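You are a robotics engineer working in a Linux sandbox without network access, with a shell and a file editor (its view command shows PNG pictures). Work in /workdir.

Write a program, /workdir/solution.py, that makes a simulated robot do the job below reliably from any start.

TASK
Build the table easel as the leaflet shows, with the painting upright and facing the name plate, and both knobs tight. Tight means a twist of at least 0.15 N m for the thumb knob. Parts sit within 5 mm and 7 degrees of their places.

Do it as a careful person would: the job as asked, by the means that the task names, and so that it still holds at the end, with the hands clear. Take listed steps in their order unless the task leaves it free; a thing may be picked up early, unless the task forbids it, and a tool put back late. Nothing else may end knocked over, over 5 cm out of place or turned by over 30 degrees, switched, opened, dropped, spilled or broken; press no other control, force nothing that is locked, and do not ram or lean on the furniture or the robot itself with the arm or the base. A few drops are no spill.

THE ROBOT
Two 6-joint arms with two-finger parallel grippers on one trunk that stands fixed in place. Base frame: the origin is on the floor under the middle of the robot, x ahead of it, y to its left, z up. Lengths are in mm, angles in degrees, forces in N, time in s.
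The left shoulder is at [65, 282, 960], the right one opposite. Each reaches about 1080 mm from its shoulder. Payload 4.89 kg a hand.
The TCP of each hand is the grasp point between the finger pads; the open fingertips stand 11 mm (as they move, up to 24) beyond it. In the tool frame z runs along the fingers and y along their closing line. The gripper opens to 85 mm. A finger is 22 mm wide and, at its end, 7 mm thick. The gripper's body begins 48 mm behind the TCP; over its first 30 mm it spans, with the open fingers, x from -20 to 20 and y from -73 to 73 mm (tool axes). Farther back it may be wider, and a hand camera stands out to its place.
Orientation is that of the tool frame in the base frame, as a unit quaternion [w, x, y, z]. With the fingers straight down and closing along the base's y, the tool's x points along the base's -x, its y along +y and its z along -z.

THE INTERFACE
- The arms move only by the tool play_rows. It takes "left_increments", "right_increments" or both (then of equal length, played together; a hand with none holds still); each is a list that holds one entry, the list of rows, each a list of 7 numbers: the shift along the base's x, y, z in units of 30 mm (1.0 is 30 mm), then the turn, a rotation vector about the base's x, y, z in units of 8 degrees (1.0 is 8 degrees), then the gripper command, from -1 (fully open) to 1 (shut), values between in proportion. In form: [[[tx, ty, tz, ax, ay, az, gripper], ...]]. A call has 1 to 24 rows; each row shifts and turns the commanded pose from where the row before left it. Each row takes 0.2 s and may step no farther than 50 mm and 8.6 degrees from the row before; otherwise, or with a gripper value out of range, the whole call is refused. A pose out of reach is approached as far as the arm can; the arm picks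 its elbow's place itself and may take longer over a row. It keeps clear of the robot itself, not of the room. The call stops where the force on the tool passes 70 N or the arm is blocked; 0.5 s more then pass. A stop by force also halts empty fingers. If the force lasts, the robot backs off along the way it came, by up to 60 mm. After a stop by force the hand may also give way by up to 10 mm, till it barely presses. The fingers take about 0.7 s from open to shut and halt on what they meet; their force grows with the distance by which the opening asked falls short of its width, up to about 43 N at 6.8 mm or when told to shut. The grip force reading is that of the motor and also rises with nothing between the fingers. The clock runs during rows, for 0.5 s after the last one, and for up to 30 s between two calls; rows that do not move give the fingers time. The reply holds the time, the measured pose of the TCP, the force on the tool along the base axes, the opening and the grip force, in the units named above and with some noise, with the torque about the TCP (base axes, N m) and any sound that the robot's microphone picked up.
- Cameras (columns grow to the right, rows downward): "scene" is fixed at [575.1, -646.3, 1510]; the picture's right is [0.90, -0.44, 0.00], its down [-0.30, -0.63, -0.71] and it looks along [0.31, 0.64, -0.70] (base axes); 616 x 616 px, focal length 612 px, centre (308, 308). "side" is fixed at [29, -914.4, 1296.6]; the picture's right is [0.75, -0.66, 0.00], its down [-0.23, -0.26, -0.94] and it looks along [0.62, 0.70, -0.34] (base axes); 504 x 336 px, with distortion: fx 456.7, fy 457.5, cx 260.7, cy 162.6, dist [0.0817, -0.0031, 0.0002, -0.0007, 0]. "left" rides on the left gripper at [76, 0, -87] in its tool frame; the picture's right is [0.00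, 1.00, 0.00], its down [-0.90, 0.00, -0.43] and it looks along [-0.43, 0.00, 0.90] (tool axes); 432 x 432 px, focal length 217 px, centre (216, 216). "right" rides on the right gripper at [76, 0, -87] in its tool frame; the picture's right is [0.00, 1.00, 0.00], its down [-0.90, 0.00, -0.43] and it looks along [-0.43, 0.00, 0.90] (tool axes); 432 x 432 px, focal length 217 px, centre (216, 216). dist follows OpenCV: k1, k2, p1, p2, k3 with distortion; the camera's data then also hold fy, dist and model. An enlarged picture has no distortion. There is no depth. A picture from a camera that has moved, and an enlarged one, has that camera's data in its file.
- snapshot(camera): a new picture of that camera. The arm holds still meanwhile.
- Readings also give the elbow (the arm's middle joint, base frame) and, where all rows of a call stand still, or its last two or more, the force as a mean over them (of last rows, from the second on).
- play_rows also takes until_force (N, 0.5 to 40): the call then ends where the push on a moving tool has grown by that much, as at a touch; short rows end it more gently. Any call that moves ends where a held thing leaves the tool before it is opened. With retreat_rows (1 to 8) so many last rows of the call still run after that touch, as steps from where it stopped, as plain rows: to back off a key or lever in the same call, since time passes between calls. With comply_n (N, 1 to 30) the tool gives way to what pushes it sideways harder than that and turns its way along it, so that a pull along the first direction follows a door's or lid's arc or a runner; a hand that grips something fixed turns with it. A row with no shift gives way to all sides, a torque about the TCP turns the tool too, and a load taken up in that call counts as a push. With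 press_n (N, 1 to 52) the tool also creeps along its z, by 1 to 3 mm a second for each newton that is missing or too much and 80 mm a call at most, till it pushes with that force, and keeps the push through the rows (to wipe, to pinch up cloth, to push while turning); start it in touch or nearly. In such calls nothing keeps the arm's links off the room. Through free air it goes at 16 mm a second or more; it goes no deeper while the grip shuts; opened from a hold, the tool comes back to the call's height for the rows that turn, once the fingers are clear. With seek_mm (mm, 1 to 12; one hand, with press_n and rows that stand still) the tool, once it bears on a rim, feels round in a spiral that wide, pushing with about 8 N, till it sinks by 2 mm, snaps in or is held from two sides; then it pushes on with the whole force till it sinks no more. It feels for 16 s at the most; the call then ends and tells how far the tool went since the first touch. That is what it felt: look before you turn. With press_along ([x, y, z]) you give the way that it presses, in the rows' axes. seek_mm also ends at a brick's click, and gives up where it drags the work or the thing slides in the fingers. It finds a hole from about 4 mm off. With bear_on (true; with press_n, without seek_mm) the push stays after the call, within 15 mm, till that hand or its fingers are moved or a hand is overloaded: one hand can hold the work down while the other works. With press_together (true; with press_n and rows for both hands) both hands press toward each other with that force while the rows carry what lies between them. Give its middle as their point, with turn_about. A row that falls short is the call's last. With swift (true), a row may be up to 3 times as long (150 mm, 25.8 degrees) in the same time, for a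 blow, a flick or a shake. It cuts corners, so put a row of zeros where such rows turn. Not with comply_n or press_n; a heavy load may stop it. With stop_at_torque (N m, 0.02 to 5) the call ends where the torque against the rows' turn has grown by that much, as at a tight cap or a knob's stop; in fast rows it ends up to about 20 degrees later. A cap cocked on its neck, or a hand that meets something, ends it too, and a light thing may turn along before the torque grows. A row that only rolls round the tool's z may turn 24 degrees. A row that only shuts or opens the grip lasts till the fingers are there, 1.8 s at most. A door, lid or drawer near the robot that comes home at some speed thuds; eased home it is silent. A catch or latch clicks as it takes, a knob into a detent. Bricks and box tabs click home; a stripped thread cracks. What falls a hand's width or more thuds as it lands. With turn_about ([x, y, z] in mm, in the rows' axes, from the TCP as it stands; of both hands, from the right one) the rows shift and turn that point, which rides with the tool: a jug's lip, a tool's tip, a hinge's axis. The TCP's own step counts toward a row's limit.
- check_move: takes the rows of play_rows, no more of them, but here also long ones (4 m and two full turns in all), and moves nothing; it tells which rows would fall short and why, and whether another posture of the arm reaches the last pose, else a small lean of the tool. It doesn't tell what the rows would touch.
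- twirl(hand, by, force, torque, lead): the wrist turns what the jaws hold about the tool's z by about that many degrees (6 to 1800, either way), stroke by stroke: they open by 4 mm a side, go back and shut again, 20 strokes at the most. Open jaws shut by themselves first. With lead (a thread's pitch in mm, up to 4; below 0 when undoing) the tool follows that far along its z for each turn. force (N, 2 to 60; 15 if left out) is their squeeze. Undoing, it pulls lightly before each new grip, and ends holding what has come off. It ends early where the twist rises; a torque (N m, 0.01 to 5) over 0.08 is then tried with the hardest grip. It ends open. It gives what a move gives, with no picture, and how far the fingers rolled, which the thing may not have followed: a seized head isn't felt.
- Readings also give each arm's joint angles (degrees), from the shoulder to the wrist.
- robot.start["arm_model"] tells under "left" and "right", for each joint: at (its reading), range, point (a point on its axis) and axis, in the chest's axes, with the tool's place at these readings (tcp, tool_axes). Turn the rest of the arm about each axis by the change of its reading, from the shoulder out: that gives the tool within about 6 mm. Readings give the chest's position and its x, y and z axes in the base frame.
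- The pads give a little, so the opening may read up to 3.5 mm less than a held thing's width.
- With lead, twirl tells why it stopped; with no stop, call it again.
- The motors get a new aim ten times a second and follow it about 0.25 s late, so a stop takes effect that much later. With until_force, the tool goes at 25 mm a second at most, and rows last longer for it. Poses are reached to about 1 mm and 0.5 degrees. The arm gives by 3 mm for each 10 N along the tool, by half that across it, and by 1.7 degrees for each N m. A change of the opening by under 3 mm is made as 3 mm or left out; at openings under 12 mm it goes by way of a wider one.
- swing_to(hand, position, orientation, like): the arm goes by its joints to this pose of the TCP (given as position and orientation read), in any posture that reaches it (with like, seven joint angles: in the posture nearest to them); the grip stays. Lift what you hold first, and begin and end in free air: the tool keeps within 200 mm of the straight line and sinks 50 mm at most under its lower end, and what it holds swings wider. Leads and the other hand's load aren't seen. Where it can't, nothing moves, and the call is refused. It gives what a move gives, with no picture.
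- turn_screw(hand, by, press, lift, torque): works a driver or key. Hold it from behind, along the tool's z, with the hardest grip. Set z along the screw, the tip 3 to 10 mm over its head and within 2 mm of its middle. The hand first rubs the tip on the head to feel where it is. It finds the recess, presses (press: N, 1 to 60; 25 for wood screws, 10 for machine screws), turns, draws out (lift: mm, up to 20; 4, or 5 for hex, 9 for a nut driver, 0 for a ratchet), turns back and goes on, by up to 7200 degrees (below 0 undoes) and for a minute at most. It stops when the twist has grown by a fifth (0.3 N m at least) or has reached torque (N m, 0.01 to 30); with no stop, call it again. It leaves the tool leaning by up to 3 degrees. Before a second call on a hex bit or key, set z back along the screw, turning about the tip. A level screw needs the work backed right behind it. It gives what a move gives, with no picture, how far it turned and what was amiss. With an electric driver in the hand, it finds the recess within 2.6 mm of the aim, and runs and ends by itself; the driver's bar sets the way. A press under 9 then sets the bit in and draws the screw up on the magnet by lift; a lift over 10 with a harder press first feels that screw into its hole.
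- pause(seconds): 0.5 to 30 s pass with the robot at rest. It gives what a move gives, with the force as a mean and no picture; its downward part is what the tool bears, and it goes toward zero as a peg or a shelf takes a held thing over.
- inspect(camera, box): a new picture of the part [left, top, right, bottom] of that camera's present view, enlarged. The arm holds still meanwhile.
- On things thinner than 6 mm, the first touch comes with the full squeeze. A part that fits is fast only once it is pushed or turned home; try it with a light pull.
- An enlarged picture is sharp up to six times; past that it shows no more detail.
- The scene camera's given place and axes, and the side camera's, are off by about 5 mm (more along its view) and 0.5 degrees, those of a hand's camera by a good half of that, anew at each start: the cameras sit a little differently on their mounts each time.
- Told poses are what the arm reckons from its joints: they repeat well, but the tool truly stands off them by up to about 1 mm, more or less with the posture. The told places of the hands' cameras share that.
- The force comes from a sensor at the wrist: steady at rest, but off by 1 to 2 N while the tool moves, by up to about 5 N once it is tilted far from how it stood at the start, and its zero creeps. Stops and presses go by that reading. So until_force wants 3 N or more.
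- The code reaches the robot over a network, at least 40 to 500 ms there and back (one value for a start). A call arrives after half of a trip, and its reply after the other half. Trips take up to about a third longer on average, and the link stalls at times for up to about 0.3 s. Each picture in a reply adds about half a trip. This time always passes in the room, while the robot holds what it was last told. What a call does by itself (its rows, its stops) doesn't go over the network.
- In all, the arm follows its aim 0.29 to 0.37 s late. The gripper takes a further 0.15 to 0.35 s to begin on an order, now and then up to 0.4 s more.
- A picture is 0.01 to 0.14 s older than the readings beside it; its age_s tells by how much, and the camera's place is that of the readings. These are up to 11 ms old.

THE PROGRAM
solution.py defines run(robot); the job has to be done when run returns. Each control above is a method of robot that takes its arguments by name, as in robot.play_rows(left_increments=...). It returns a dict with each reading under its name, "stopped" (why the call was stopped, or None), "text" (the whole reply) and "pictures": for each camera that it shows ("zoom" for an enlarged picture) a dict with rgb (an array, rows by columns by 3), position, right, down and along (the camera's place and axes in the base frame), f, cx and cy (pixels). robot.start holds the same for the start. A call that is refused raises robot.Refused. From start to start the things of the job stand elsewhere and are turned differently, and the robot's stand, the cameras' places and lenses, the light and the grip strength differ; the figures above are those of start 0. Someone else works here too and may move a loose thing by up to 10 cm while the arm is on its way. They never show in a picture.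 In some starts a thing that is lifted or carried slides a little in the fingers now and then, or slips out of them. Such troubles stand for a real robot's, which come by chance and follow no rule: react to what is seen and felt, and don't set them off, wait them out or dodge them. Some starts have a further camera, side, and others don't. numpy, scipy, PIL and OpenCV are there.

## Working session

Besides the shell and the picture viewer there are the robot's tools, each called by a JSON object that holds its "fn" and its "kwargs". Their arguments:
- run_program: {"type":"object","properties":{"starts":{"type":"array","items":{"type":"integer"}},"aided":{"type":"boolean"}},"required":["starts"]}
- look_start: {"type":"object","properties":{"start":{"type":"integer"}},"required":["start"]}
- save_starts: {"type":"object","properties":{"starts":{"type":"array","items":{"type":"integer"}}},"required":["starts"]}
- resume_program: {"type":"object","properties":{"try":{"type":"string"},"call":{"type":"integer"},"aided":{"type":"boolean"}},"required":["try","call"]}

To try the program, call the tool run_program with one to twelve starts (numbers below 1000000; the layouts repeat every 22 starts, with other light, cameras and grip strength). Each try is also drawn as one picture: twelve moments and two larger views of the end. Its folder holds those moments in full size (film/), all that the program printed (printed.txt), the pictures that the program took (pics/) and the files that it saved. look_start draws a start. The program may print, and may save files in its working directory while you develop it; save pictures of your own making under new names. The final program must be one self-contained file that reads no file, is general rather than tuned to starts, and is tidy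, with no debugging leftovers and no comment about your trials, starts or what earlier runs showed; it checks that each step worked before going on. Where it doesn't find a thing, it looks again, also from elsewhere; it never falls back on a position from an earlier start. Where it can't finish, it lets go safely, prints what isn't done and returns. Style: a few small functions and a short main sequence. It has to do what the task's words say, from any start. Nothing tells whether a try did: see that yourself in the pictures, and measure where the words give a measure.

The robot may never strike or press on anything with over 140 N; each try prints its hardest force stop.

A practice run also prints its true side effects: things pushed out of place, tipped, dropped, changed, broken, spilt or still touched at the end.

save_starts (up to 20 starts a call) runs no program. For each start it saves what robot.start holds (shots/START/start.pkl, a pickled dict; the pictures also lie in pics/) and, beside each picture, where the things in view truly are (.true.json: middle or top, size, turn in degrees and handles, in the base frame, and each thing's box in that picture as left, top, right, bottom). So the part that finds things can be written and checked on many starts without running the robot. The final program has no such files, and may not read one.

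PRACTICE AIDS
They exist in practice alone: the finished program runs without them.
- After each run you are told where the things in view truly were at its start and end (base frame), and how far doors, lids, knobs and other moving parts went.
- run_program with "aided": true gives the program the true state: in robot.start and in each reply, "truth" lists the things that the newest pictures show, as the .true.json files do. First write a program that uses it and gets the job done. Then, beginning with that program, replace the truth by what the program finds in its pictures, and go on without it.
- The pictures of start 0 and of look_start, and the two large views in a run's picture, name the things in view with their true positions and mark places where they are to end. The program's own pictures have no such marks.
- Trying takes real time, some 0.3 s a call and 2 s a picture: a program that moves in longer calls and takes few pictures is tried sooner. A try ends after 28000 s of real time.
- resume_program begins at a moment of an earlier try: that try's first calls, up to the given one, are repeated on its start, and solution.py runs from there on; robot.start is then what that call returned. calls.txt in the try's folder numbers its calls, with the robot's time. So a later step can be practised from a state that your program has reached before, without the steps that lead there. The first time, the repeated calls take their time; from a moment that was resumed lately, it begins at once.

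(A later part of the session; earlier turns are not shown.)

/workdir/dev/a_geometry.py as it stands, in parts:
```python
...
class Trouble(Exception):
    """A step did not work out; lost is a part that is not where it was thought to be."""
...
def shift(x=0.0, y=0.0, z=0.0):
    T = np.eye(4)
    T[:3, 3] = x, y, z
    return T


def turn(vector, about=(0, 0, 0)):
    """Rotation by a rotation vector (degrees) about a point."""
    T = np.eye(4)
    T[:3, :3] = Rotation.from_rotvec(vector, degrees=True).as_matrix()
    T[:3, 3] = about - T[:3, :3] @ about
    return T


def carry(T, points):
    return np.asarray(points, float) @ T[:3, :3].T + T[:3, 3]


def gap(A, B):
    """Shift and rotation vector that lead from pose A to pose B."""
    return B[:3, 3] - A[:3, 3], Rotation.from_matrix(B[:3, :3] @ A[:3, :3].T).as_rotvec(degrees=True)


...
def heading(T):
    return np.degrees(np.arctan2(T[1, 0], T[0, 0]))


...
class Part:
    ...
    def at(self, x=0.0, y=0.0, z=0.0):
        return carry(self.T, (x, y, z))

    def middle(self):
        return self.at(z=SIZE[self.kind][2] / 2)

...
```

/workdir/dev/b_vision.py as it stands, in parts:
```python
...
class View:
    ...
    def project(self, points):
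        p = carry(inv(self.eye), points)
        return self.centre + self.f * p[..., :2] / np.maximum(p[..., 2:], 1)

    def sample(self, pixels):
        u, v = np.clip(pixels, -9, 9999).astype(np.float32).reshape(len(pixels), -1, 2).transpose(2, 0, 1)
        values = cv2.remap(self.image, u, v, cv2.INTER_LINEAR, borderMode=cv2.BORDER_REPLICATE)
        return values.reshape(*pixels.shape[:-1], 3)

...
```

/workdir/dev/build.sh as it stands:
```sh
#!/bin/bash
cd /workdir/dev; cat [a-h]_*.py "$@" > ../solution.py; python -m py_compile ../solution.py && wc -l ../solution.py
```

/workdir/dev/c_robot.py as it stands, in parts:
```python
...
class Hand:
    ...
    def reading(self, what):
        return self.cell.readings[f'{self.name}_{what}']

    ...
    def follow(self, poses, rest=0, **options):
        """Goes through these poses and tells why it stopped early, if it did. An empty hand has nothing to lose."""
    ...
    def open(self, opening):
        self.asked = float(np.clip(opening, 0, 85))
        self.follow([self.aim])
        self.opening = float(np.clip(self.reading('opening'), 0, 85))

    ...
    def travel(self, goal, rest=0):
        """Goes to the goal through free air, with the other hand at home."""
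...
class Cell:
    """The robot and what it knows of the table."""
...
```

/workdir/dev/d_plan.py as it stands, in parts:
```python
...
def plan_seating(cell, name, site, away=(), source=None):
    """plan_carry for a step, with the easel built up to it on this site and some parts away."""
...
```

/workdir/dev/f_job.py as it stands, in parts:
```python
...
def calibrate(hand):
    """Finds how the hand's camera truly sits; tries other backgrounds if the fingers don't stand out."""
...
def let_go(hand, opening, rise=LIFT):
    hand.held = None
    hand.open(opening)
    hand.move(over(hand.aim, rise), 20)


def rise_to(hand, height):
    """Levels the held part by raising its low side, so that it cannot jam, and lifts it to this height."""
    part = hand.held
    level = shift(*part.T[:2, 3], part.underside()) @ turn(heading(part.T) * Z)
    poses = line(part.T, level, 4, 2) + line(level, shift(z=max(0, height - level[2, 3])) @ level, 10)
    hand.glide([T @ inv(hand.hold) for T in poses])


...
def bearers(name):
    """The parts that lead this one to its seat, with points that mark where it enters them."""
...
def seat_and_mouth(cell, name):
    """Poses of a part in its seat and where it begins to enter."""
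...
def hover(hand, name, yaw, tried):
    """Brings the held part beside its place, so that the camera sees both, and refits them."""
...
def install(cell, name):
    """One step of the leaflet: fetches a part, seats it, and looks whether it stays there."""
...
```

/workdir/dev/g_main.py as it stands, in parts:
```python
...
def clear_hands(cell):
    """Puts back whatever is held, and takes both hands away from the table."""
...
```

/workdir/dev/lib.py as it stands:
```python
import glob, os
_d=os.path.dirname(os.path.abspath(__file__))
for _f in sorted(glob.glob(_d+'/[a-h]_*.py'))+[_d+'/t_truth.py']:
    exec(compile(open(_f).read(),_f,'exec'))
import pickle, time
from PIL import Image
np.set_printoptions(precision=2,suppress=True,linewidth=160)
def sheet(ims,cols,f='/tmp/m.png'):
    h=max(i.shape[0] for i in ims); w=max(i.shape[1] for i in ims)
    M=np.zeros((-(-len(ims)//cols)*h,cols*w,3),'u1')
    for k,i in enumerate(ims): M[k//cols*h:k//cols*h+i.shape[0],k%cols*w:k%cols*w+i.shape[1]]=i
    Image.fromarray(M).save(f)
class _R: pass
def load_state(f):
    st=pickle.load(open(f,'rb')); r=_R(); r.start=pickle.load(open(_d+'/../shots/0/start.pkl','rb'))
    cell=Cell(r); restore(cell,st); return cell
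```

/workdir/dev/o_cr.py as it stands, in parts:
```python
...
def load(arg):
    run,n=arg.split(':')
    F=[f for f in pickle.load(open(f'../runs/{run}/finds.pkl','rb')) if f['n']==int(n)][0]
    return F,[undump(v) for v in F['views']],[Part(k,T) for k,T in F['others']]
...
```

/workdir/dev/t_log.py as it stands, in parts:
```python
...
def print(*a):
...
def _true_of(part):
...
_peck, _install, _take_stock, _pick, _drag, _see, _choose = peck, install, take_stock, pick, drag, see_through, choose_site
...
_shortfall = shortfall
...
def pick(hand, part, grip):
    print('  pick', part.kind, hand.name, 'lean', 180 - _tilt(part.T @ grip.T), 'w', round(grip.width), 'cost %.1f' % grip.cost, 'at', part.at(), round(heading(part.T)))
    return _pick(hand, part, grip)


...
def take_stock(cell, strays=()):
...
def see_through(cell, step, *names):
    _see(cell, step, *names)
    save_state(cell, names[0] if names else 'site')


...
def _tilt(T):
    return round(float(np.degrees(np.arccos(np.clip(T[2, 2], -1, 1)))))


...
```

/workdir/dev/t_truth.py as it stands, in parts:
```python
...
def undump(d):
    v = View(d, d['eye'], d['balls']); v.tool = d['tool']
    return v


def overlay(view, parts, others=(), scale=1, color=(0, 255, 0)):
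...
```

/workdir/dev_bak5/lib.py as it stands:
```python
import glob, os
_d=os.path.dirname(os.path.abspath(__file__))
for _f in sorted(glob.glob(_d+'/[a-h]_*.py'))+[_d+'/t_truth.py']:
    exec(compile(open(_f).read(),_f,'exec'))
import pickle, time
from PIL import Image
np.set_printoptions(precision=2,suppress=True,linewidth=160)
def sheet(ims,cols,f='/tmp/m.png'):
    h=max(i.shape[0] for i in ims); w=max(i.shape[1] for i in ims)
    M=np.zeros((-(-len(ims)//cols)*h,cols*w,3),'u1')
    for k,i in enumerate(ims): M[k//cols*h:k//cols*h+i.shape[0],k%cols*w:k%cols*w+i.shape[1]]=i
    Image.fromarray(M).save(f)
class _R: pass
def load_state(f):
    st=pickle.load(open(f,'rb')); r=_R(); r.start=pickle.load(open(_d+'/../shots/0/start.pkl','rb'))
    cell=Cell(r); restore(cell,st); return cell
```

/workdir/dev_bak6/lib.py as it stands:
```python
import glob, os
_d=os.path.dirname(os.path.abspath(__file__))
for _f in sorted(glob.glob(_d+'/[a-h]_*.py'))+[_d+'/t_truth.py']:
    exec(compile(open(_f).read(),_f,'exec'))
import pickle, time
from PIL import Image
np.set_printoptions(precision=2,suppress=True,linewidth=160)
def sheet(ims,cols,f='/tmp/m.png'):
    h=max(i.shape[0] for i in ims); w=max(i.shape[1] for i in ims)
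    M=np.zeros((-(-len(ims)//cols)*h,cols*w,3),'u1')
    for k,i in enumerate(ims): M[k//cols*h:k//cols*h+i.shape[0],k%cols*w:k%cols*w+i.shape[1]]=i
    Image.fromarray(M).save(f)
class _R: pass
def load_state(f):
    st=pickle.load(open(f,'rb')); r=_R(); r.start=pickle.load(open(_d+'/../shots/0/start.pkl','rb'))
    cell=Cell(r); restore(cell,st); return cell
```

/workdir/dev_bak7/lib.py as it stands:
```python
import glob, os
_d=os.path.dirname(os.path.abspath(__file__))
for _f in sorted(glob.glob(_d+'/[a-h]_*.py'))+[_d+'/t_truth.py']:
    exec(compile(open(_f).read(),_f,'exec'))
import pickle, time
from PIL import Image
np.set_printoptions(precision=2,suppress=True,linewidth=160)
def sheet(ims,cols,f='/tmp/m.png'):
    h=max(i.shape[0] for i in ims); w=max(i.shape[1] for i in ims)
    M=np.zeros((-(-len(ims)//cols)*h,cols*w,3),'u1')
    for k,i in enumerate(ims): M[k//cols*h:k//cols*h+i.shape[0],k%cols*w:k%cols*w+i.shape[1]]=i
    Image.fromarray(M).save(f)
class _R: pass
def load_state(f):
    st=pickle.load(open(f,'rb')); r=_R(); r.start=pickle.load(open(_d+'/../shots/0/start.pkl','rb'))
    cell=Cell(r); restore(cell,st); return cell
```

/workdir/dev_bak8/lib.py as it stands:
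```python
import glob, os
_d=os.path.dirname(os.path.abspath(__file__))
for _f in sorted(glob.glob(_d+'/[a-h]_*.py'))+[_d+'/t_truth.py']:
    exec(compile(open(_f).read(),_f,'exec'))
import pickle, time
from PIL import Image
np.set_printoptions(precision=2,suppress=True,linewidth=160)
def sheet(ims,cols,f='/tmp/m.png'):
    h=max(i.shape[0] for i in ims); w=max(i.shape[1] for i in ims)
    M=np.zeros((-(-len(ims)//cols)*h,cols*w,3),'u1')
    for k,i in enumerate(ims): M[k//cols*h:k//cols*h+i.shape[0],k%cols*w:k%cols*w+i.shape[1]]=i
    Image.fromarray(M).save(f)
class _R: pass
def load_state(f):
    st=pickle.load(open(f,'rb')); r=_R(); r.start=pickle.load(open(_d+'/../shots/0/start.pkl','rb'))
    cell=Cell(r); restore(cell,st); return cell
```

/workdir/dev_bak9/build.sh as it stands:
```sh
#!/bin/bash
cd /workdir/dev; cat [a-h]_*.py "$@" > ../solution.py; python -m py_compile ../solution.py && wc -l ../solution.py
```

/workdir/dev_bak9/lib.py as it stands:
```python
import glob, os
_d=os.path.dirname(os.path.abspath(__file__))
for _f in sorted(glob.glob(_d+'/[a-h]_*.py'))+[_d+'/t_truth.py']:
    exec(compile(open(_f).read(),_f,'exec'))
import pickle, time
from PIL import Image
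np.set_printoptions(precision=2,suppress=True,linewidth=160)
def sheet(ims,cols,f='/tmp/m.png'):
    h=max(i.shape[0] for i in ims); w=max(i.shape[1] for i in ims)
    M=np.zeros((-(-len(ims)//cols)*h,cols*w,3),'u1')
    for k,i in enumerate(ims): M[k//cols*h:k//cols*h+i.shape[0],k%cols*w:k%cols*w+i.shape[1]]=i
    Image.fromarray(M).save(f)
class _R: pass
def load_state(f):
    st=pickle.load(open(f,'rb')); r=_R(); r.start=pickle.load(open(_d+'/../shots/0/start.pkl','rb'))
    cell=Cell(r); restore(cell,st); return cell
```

```bash
cd /workdir/dev; cat > o_slot2.py <<'E'
from lib import *
import sys
ims=[]
for d in ['020_start40','020_start6','026_start125','028_start136','020_start38']:
    F=pickle.load(open('../runs/'+d+'/fits.pkl','rb')); b=None
    for f in F:
        if f['caller']=='sight_bearer' and f['kind']=='base': b=f; first=True; continue
        if f['kind']=='plate' and f['caller']=='check_hold' and b is not None:
            if first: first=False; continue
            R=inv(b['after'])@f['after']
            if abs(R[0,3])>6: continue
            v=undump(f['views'][0])
            ys=np.arange(-60,-36,0.1); xs=np.linspace(-25,25,21)
            G=np.stack([*np.meshgrid(xs,ys),np.full((len(ys),len(xs)),30.)],-1)
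            prof=v.sample(v.project(carry(b['after'],G.reshape(-1,3))).reshape(len(ys),len(xs),2)).mean(1)
            g=norm(gaussian_filter1d(prof,2,axis=0,order=1),axis=1)
            i=g[:110].argmax(); j=140+g[140:].argmax()
            tilt=np.degrees(np.arctan2(R[1,2],R[2,2]))
            print(d,f['n'],'believed front edge %.1f z %.1f tilt %.1f x %.1f'%(R[1,3]-3,R[2,3],tilt,R[0,3]),' base edge %.1f plate edge %.1f  -> rel %.1f'%(ys[i],ys[j],ys[j]-ys[i]-55))
            if len(ims)<2 or (d=='026_start125' and len(ims)<4): ims.append(overlay(v,[Part('plate',f['after']),Part('base',b['after'])],[Part('plate',f['after'])],2))
sheet(ims,2)
E
python o_slot2.py
```

```text
020_start40 88 believed front edge -39.8 z 29.8 tilt -0.3 x 0.3  base edge -54.2 plate edge -40.0  -> rel -40.8
020_start40 89 believed front edge -39.8 z 29.5 tilt 0.5 x 0.3  base edge -55.6 plate edge -40.3  -> rel -39.7
020_start40 90 believed front edge -40.6 z 29.9 tilt -0.3 x 0.1  base edge -55.4 plate edge -40.6  -> rel -40.2
020_start40 91 believed front edge -40.4 z 29.6 tilt 0.4 x 1.1  base edge -55.8 plate edge -40.8  -> rel -40.0
020_start40 92 believed front edge -40.0 z 29.9 tilt 0.1 x -0.8  base edge -55.4 plate edge -40.1  -> rel -39.7
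020_start40 95 believed front edge -40.8 z 29.8 tilt 0.2 x -0.2  base edge -55.5 plate edge -41.0  -> rel -40.5
020_start40 96 believed front edge -39.6 z 19.5 tilt 0.5 x 0.2  base edge -55.4 plate edge -40.6  -> rel -40.2
020_start6 100 believed front edge -40.5 z 29.9 tilt 0.4 x 0.6  base edge -54.9 plate edge -40.6  -> rel -40.7
020_start6 101 believed front edge -39.9 z 29.7 tilt 0.8 x -0.2  base edge -55.2 plate edge -40.3  -> rel -40.1
020_start6 102 believed front edge -41.9 z 29.6 tilt 1.0 x -0.4  base edge -55.5 plate edge -42.3  -> rel -41.8
020_start6 103 believed front edge -40.3 z 29.9 tilt 0.6 x 1.0  base edge -54.9 plate edge -40.4  -> rel -40.5
020_start6 104 believed front edge -40.8 z 30.1 tilt 0.4 x -0.7  base edge -55.1 plate edge -40.6  -> rel -40.5
020_start6 107 believed front edge -40.6 z 30.1 tilt 1.2 x -0.2  base edge -54.7 plate edge -40.3  -> rel -40.6
020_start6 108 believed front edge -39.6 z 29.9 tilt -0.2 x 0.2  base edge -55.1 plate edge -39.8  -> rel -39.7
020_start6 109 believed front edge -41.2 z 30.0 tilt 1.2 x -0.0  base edge -54.8 plate edge -41.1  -> rel -41.3
020_start6 110 believed front edge -40.3 z 30.0 tilt 0.3 x 0.7  base edge -55.1 plate edge -40.3  -> rel -40.2
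020_start6 111 believed front edge -40.0 z 30.0 tilt 0.2 x -0.7  base edge -55.1 plate edge -40.0  -> rel -39.9
020_start6 112 believed front edge -39.5 z 19.8 tilt 0.7 x 1.0  base edge -55.2 plate edge -40.2  -> rel -40.0
026_start125 125 believed front edge -40.0 z 30.1 tilt 0.7 x 0.5  base edge -54.2 plate edge -39.9  -> rel -40.7
026_start125 126 believed front edge -39.1 z 30.2 tilt 0.3 x 1.7  base edge -55.2 plate edge -39.0  -> rel -38.8
026_start125 127 believed front edge -40.6 z 30.3 tilt -0.1 x 0.9  base edge -54.0 plate edge -40.2  -> rel -41.2
026_start125 128 believed front edge -39.7 z 30.3 tilt -0.1 x 1.9  base edge -54.2 plate edge -39.5  -> rel -40.3
026_start125 129 believed front edge -39.9 z 30.0 tilt -0.2 x 0.5  base edge -55.4 plate edge -40.0  -> rel -39.6
026_start125 132 believed front edge -39.6 z 29.9 tilt -0.1 x 1.7  base edge -54.1 plate edge -39.7  -> rel -40.6
026_start125 133 believed front edge -39.2 z 30.1 tilt 0.4 x 1.2  base edge -54.0 plate edge -39.2  -> rel -40.2
026_start125 134 believed front edge -40.7 z 30.0 tilt 0.5 x 1.4  base edge -55.2 plate edge -40.7  -> rel -40.5
026_start125 135 believed front edge -39.9 z 29.8 tilt 0.3 x 1.9  base edge -55.5 plate edge -40.1  -> rel -39.6
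026_start125 136 believed front edge -39.6 z 29.7 tilt 0.3 x -0.1  base edge -55.0 plate edge -40.0  -> rel -40.0
026_start125 137 believed front edge -39.1 z 29.8 tilt 0.3 x 1.8  base edge -55.3 plate edge -39.4  -> rel -39.1
026_start125 138 believed front edge -40.6 z 30.0 tilt 0.2 x -0.1  base edge -55.4 plate edge -40.6  -> rel -40.2
026_start125 139 believed front edge -40.8 z 30.1 tilt 0.2 x 2.5  base edge -55.3 plate edge -40.6  -> rel -40.3
026_start125 140 believed front edge -39.7 z 19.9 tilt 0.6 x -0.2  base edge -54.3 plate edge -40.6  -> rel -41.3
028_start136 113 believed front edge -40.8 z 29.9 tilt -0.2 x -0.8  base edge -54.6 plate edge -40.9  -> rel -41.3
028_start136 114 believed front edge -40.2 z 29.8 tilt -0.3 x -0.4  base edge -55.9 plate edge -40.5  -> rel -39.6
028_start136 115 believed front edge -41.5 z 29.8 tilt -0.2 x -0.9  base edge -55.7 plate edge -41.8  -> rel -41.1
028_start136 116 believed front edge -40.9 z 30.0 tilt -0.0 x 0.4  base edge -55.7 plate edge -40.9  -> rel -40.2
028_start136 117 believed front edge -40.7 z 29.8 tilt -0.0 x -1.0  base edge -56.0 plate edge -41.0  -> rel -40.0
028_start136 120 believed front edge -40.6 z 29.9 tilt 0.3 x -0.2  base edge -55.0 plate edge -40.7  -> rel -40.7
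028_start136 121 believed front edge -39.9 z 30.1 tilt -0.1 x -0.2  base edge -54.9 plate edge -39.8  -> rel -39.9
028_start136 122 believed front edge -41.5 z 29.8 tilt -0.1 x -0.5  base edge -55.4 plate edge -41.7  -> rel -41.3
028_start136 123 believed front edge -40.5 z 29.8 tilt -0.1 x 1.1  base edge -55.2 plate edge -40.8  -> rel -40.6
028_start136 124 believed front edge -40.9 z 30.3 tilt -0.1 x -0.8  base edge -54.9 plate edge -40.6  -> rel -40.7
028_start136 125 believed front edge -40.0 z 29.9 tilt -0.2 x 1.1  base edge -55.6 plate edge -40.3  -> rel -39.7
028_start136 126 believed front edge -41.5 z 29.9 tilt -0.2 x -0.1  base edge -55.2 plate edge -41.6  -> rel -41.4
028_start136 127 believed front edge -41.8 z 30.1 tilt -0.2 x 1.2  base edge -55.0 plate edge -41.8  -> rel -41.8
028_start136 128 believed front edge -39.7 z 30.0 tilt -0.3 x -1.1  base edge -55.1 plate edge -39.8  -> rel -39.7
028_start136 129 believed front edge -39.3 z 19.9 tilt 0.1 x -0.2  base edge -53.9 plate edge -40.2  -> rel -41.3
020_start38 91 believed front edge -40.5 z 29.9 tilt 1.0 x 0.4  base edge -55.5 plate edge -40.5  -> rel -40.0
020_start38 92 believed front edge -40.6 z 29.9 tilt 2.0 x 0.8  base edge -55.6 plate edge -40.4  -> rel -39.8
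020_start38 93 believed front edge -42.0 z 30.2 tilt 3.5 x 0.2  base edge -55.3 plate edge -41.6  -> rel -41.3
020_start38 94 believed front edge -39.9 z 30.2 tilt 0.7 x 1.3  base edge -55.2 plate edge -39.5  -> rel -39.3
020_start38 95 believed front edge -41.1 z 30.1 tilt 1.3 x -0.8  base edge -55.5 plate edge -40.8  -> rel -40.3
020_start38 98 believed front edge -39.7 z 30.0 tilt -0.8 x 0.0  base edge -55.4 plate edge -39.8  -> rel -39.4
020_start38 99 believed front edge -39.5 z 19.7 tilt 0.8 x 0.5  base edge -55.6 plate edge -40.6  -> rel -40.0
```

View /tmp/m.png

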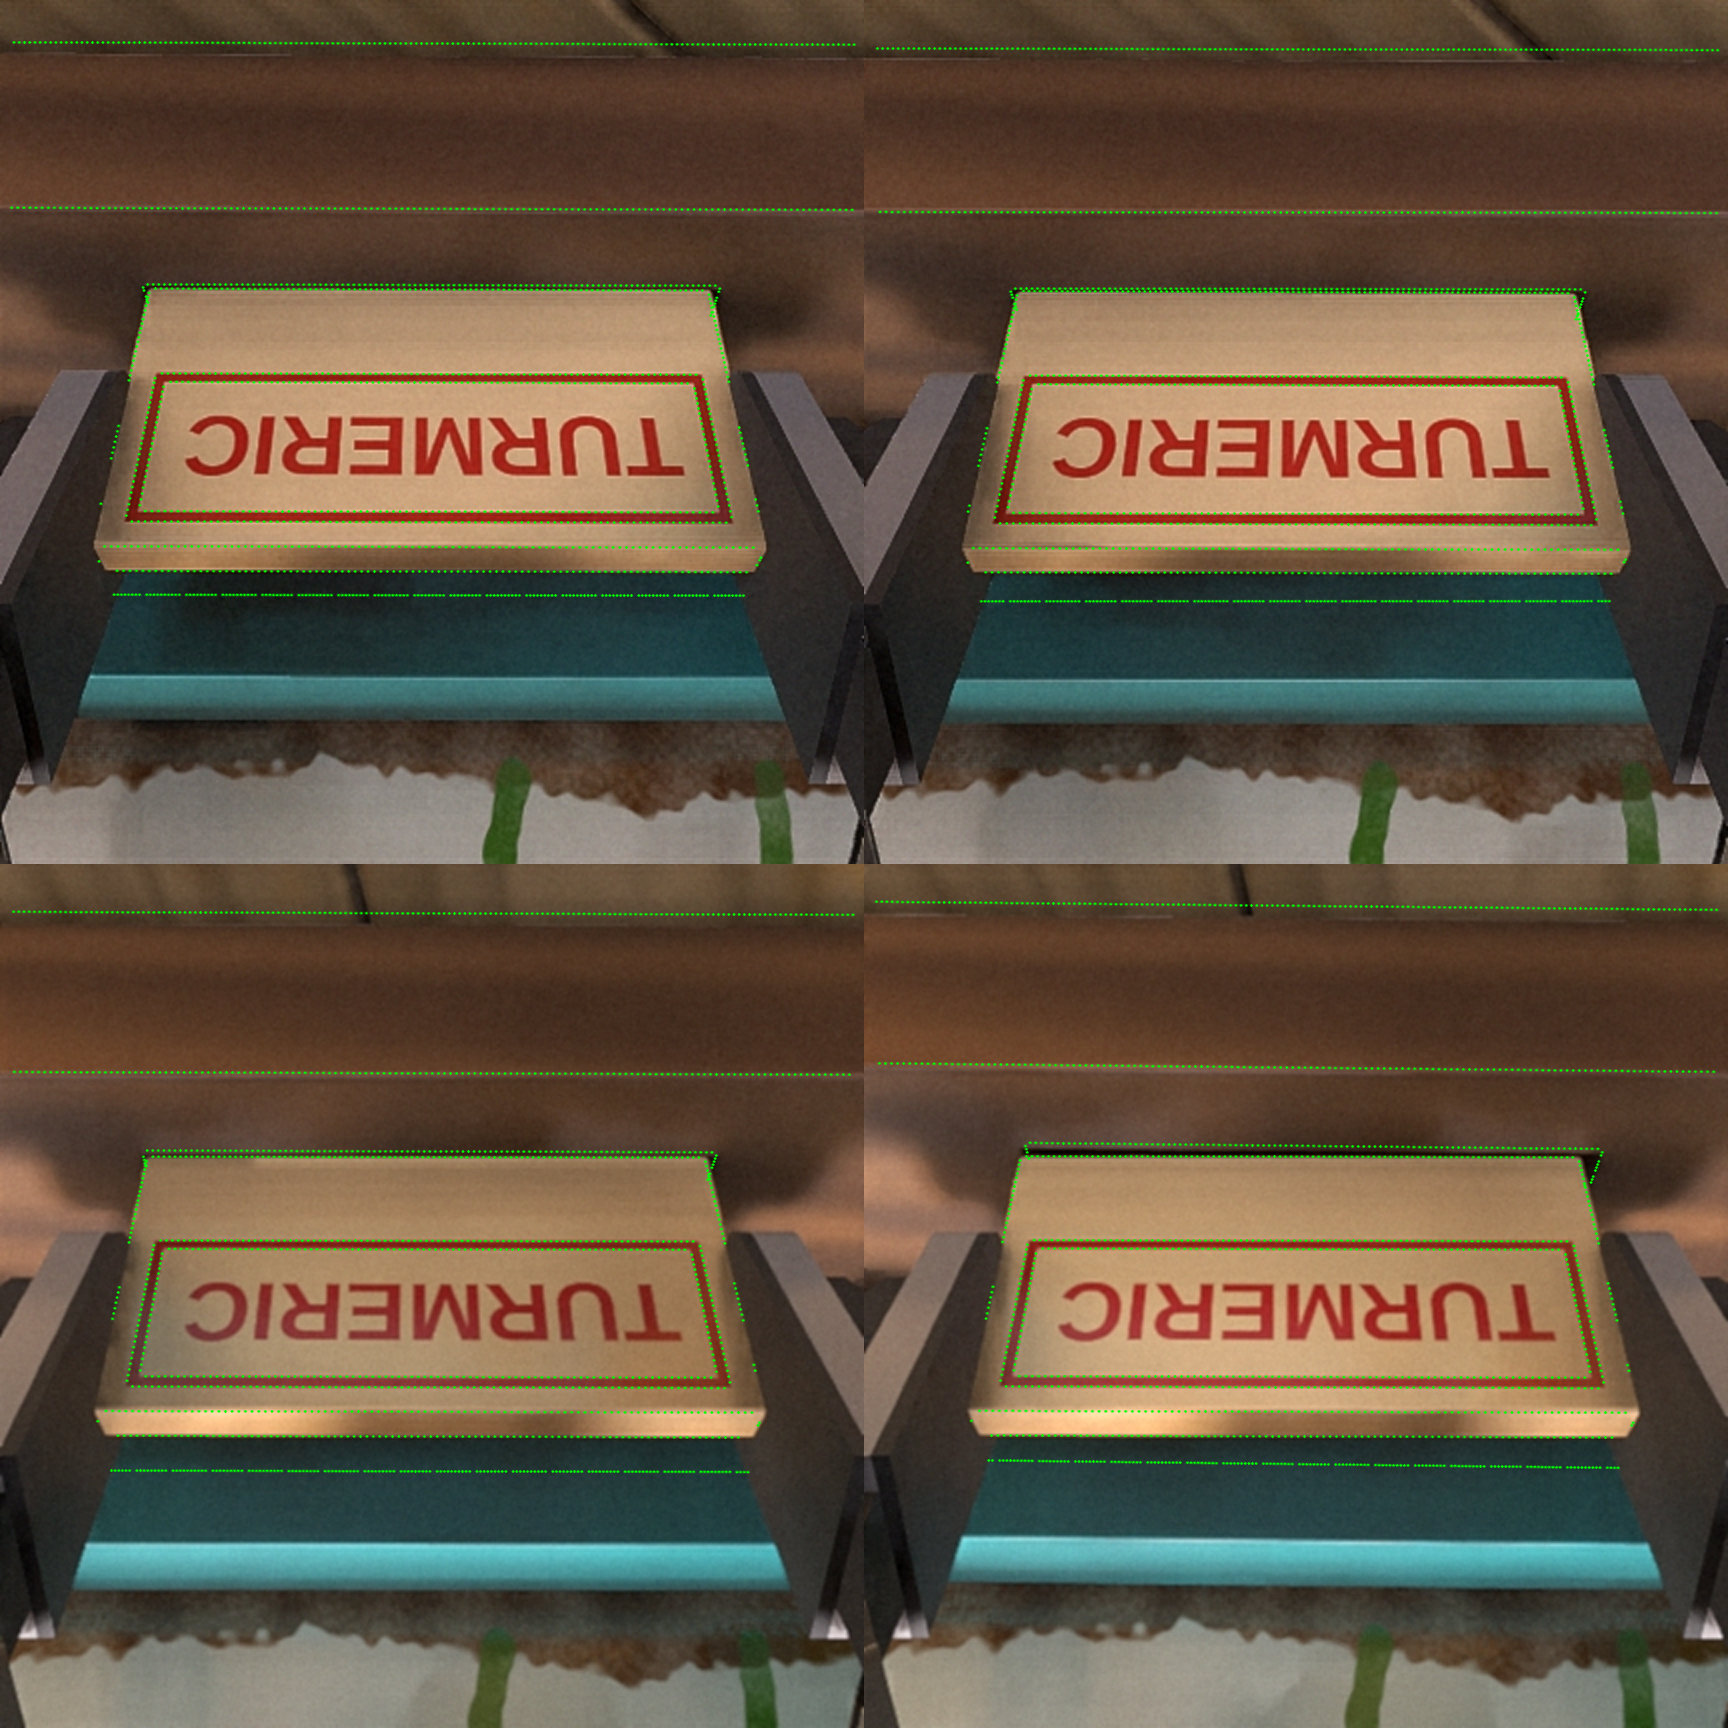

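```bash
cd /workdir/dev; cat > o_crest.py <<'E'
from lib import *
import sys
ims=[]
for d in ['028_start126','028_start129','028_start132','028_start133','028_start136','026_start125']:
    F=pickle.load(open('../runs/'+d+'/fits.pkl','rb')); b=None; k=0
    for f in F:
        if f['caller']=='sight_bearer' and f['kind']=='rail': b=f; first=True; continue
        if f['kind']=='crest' and f['caller']=='check_hold' and b is not None and b['n']>f['n']-14:
            R=inv(b['after'])@f['after']; v=undump(f['views'][0]); p=Part('crest',f['after']); t=f['truth']
            e=(p.middle()-t['centre'])@b['after'][:3,:3]; eb=(Part('rail',b['after']).middle()-b['truth']['centre'])@b['after'][:3,:3]
            k+=1
            if k<4 or R[2,3]<6: print(d,f['n'],'rel',R[:3,3],'tilt',gap(np.eye(4),turn(-heading(R)*Z)@R)[1],'true tilt',t.get('tilt'),'err',e,'rail err',eb,'q %.2f'%f['q'])
            if k==2: ims.append(overlay(v,[p,Part('rail',b['after'])],[p],1.5))
sheet(ims,3)
E
python o_crest.py
```

```text
028_start126 97 rel [-25.28  -5.09  36.56] tilt [ 2.35 -0.27  0.01] true tilt 1 err [0.61 0.09 0.31] rail err [ 0.47  3.58 -1.68] q 0.93
028_start126 98 rel [ 0.43 -0.18 13.63] tilt [ 0.33 -0.18  0.  ] true tilt 2 err [-0.37  0.71  0.52] rail err [ 0.47  3.58 -1.68] q 0.94
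028_start126 99 rel [ 0.68 -0.66 13.45] tilt [-0.04 -0.12 -0.  ] true tilt 2 err [0.26 0.94 0.33] rail err [ 0.47  3.58 -1.68] q 0.94
028_start126 119 rel [ 1.   -2.36  4.76] tilt [ 1.6   0.07 -0.  ] true tilt 1 err [0.34 0.57 0.64] rail err [-0.63  2.21 -1.66] q 0.92
028_start129 102 rel [ -41.27  122.37 -135.31] tilt [-89.52   0.19   0.19] true tilt 90 err [-1.15 -0.45  0.86] rail err [ 0.14  0.88 -0.01] q 0.73
028_start129 107 rel [-25.88   3.12  35.76] tilt [-1.69 -0.16 -0.  ] true tilt 1 err [-0.88  1.65  0.06] rail err [-0.45  0.26 -1.33] q 0.78
028_start129 108 rel [-2.38  1.12 12.88] tilt [-0.17 -0.27 -0.  ] true tilt 1 err [-0.57  1.49  0.11] rail err [-0.45  0.26 -1.33] q 0.76
028_start129 112 rel [-0.64  3.44  3.98] tilt [-2.48  0.18  0.  ] true tilt 1 err [-1.1   2.4   0.17] rail err [-0.45  0.26 -1.33] q 0.82
028_start132 116 rel [23.93  7.69 34.71] tilt [ 2.27 -0.18  0.  ] true tilt 1 err [-0.3   0.76 -0.72] rail err [ 1.89 -3.06 -1.95] q 0.78
028_start132 117 rel [ 0.27  1.64 13.04] tilt [ 1.71 -0.02  0.  ] true tilt 1 err [ 0.31  0.56 -0.35] rail err [ 1.89 -3.06 -1.95] q 0.73
028_start132 118 rel [-0.2   1.81 13.07] tilt [ 0.53  0.05 -0.  ] true tilt 3 err [-0.13  1.37 -0.31] rail err [ 1.89 -3.06 -1.95] q 0.72
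028_start132 145 rel [-1.    4.26  4.48] tilt [ 3.38 -0.13  0.  ] true tilt 1 err [-0.07  0.85 -0.13] rail err [ 0.99 -1.85 -2.1 ] q 0.83
028_start133 110 rel [-157.1   -99.98 -136.1 ] tilt [90.18 -0.09  0.09] true tilt 91 err [0.92 0.42 0.36] rail err [-0.    0.14 -0.24] q 0.78
028_start133 115 rel [-26.11   2.49  35.68] tilt [ 1.49  0.1  -0.  ] true tilt 0 err [ 0.98 -0.44  1.45] rail err [ 0.87 -1.86 -0.77] q 0.89
028_start133 116 rel [ 0.69 -0.09 13.71] tilt [ 0.37 -0.33  0.  ] true tilt 1 err [0.68 0.22 1.51] rail err [ 0.87 -1.86 -0.77] q 0.89
028_start133 132 rel [-0.22  2.68  5.08] tilt [ 0.81 -0.04  0.  ] true tilt 1 err [ 0.31 -0.5   1.74] rail err [-0.15 -2.26 -0.89] q 0.84
028_start136 97 rel [  0.73 -22.    35.29] tilt [-0.55  1.15  0.01] true tilt 0 err [ 0.23 -0.61 -0.09] rail err [ 0.01  0.01 -1.02] q 0.81
028_start136 98 rel [ 3.7  -0.29  4.08] tilt [-0.42  5.2   0.02] true tilt 1 err [ 0.96 -0.38 -0.52] rail err [ 0.01  0.01 -1.02] q 0.85
026_start125 117 rel [ -1.02 -25.38  35.52] tilt [ 0.3   0.26 -0.  ] true tilt 0 err [-0.2  -0.14  0.98] rail err [-0.24  0.75 -0.16] q 0.84
026_start125 118 rel [-1.49 -0.01 13.29] tilt [ 0.09 -0.03  0.  ] true tilt 0 err [0.25 1.12 1.69] rail err [-0.24  0.75 -0.16] q 0.80
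026_start125 119 rel [0.   0.95 4.12] tilt [-0.02 -0.39 -0.  ] true tilt 0 err [0.72 0.96 1.51] rail err [-0.24  0.75 -0.16] q 0.74
```

View /tmp/m.png

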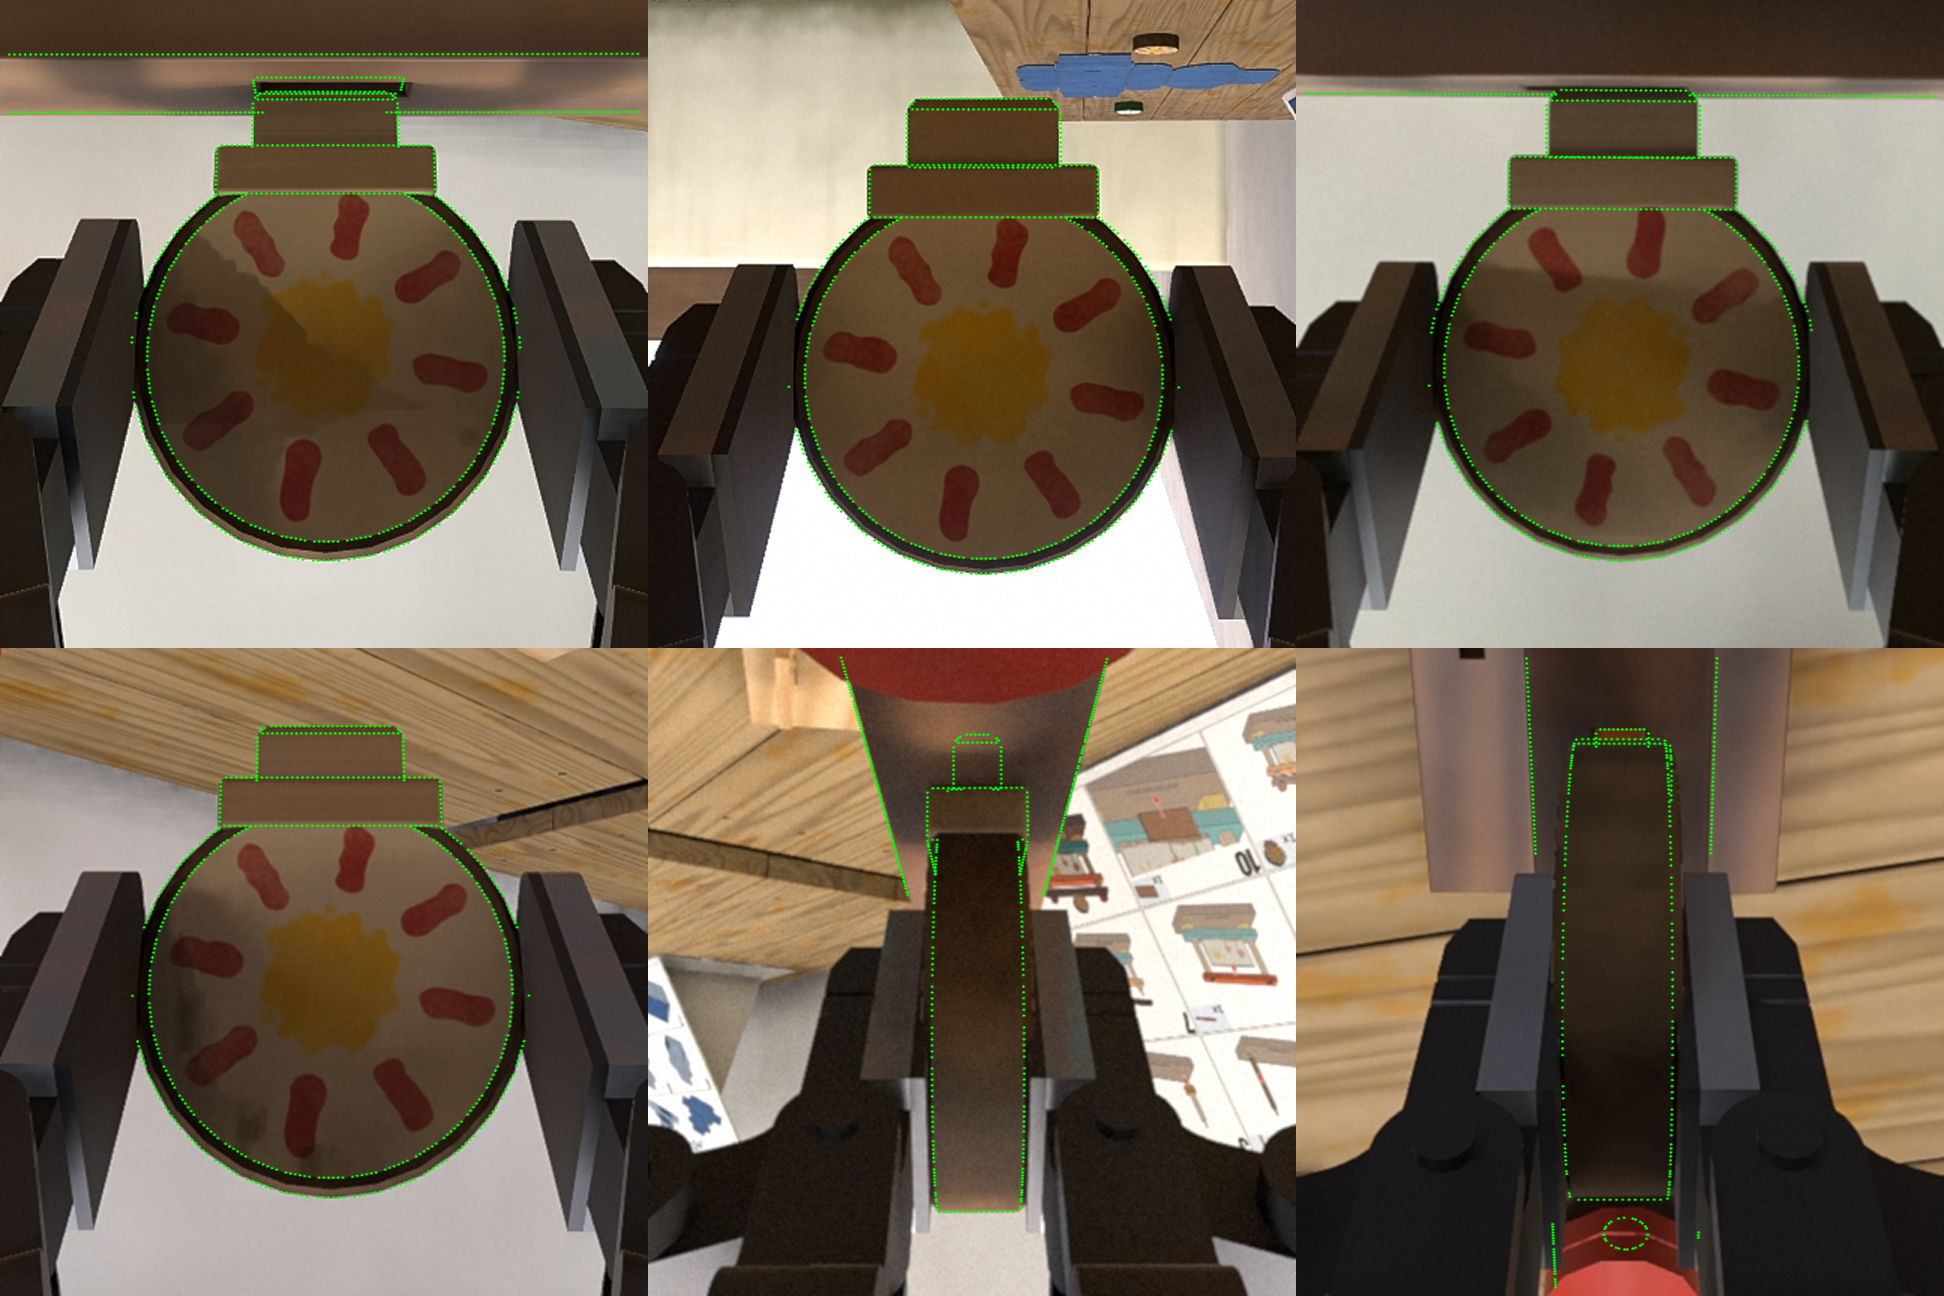

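```bash
cd /workdir/dev; cp -r /workdir/dev /workdir/dev_bak10; cat ed.py; cat > t_seek.py <<'E'


def _rel(cell, part, lead):
    a, b = _true_of(part), _true_of(cell.parts[lead])
    return None if not (a and b) else (np.array(a['centre']) - b['centre']) @ cell.parts[lead].T[:3, :3]


def experiment(cell, name, offsets):
    site = cell.parts['base'].T
    _, hand, grip, goal = plan_seating(cell, name, site)
    if hand is None:
        return print('no plan', name)
    part, yaw = cell.parts[name], heading(inv(site) @ goal)
    lead = list(bearers(name))[0]
    pick(hand, part, grip)
    for k, (x, y, mode) in enumerate(offsets):
        if k % 3 == 0:
            if not hover(hand, name, yaw, []):
                print('hover failed'); continue
            seat, mouth = (T @ turn(yaw * Z) for T in seat_and_mouth(cell, name))
            hand.travel(shift(z=16) @ mouth @ inv(hand.hold))
        _peck(hand, mouth @ shift(x, y, 4), seat @ shift(x, y))
        s0 = _shortfall(hand, seat); p0 = (inv(seat) @ part.T)[:3, 3]; t0 = cell.readings['time_s']; l0 = _true_of(cell.parts[lead])
        text = ''
        if s0 > 5 and mode:
            st = hand.follow([hand.aim] * 2, press_n=mode[1], press_along=[0, 0, -1], seek_mm=mode[0])
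            text = '%s | %s' % (st, [l for l in cell.readings['text'].splitlines() if not l.startswith(('left_', 'right_', 'chest', 'time_s'))][:4] if k < 2 else '')
        s1 = _shortfall(hand, seat); R = inv(seat) @ part.T; l1 = _true_of(cell.parts[lead])
        print('EXP', name, 'lean', 180 - _tilt(hand.aim), (x, y, mode), 'peck %.1f' % s0, p0[:2], '-> %.1f' % s1, R[:2, 3], gap(np.eye(4), R)[1], 't %.1f' % (cell.readings['time_s'] - t0), 'lead', l0['centre'], l1['centre'], text[:400])
        if k < len(offsets) - 1:
            rise_to(hand, mouth[2, 3] + 16)
    let_go(hand, grip.width + 8, 40)
    part.T = seat_and_mouth(cell, name)[0] @ turn(yaw * Z)


def catch_thread(hand, seat, mouth, pecks):
    inward = hand.cell.parts['rail'].at() - seat[:3, 3]
    beside = shift(*35 * inward[:2] / norm(inward[:2]))
    def height(x, y):
        rail = _peck(hand, beside @ shift(z=6) @ mouth, beside @ seat)
        h = _peck(hand, mouth @ shift(x, y, rail - seat[2, 3] + 3), seat @ shift(x, y)) - rail
        print('EXP knob', (x, y), 'rail %.1f h %.1f' % (rail - seat[2, 3], h), hand.reading('force'))
        return h
    for x, y in [(2.5, 0), (0, 1.5), (1.5, 0), (0, -1.5), (-1.5, 0)]:
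        height(x, y)
    for x, y in pecks * 1.3:
        if 4 < height(x, y) < 6.4 and 4 < height(x, y) < 6.4:
            raise Trouble('harness ends here')
    return False


def _run(robot):
    cell = Cell(robot)
    try:
        for hand in cell.hands:
            calibrate(hand)
        take_stock(cell)
        see_through(cell, place_base)
        try:
            experiment(cell, 'plate', [(0, 1, None), (0, 1.5, None), (0, 0.5, None), (0, -0.7, (3, 8)), (1.5, 0.8, (3, 8)), (0, 2.7, (3, 8)), (-1.5, -1, (4, 5)), (0, 1, None), (0, 1, (3, 8))])
        except Trouble as e:
            print('EXP trouble', e); clear_hands(cell)
        for name in ('post 1', 'post 2', 'rail'):
            see_through(cell, install, name)
        try:
            experiment(cell, 'crest', [(0, 2.5, (4, 8)), (2.5, 0, (4, 8)), (0, 0, (4, 8))])
        except Trouble as e:
            print('EXP trouble', e); clear_hands(cell)
        install(cell, 'knob 1')
    except Trouble as e:
        print('Not done', e)

LIMIT = 24 * 60
E
./build.sh t_truth.py t_log.py t_seek.py
```

```text
def sub(f, old, new, n=1):
    s=open(f).read()
    assert s.count(old)>=1, (f, old)
    open(f,'w').write(s.replace(old,new) if n==0 else s.replace(old,new,n))
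def between(f, a, b, new):
    s=open(f).read(); i=s.index(a); j=s.index(b,i) if b else len(s)
    open(f,'w').write(s[:i]+new+s[j:])
2259 ../solution.py
```

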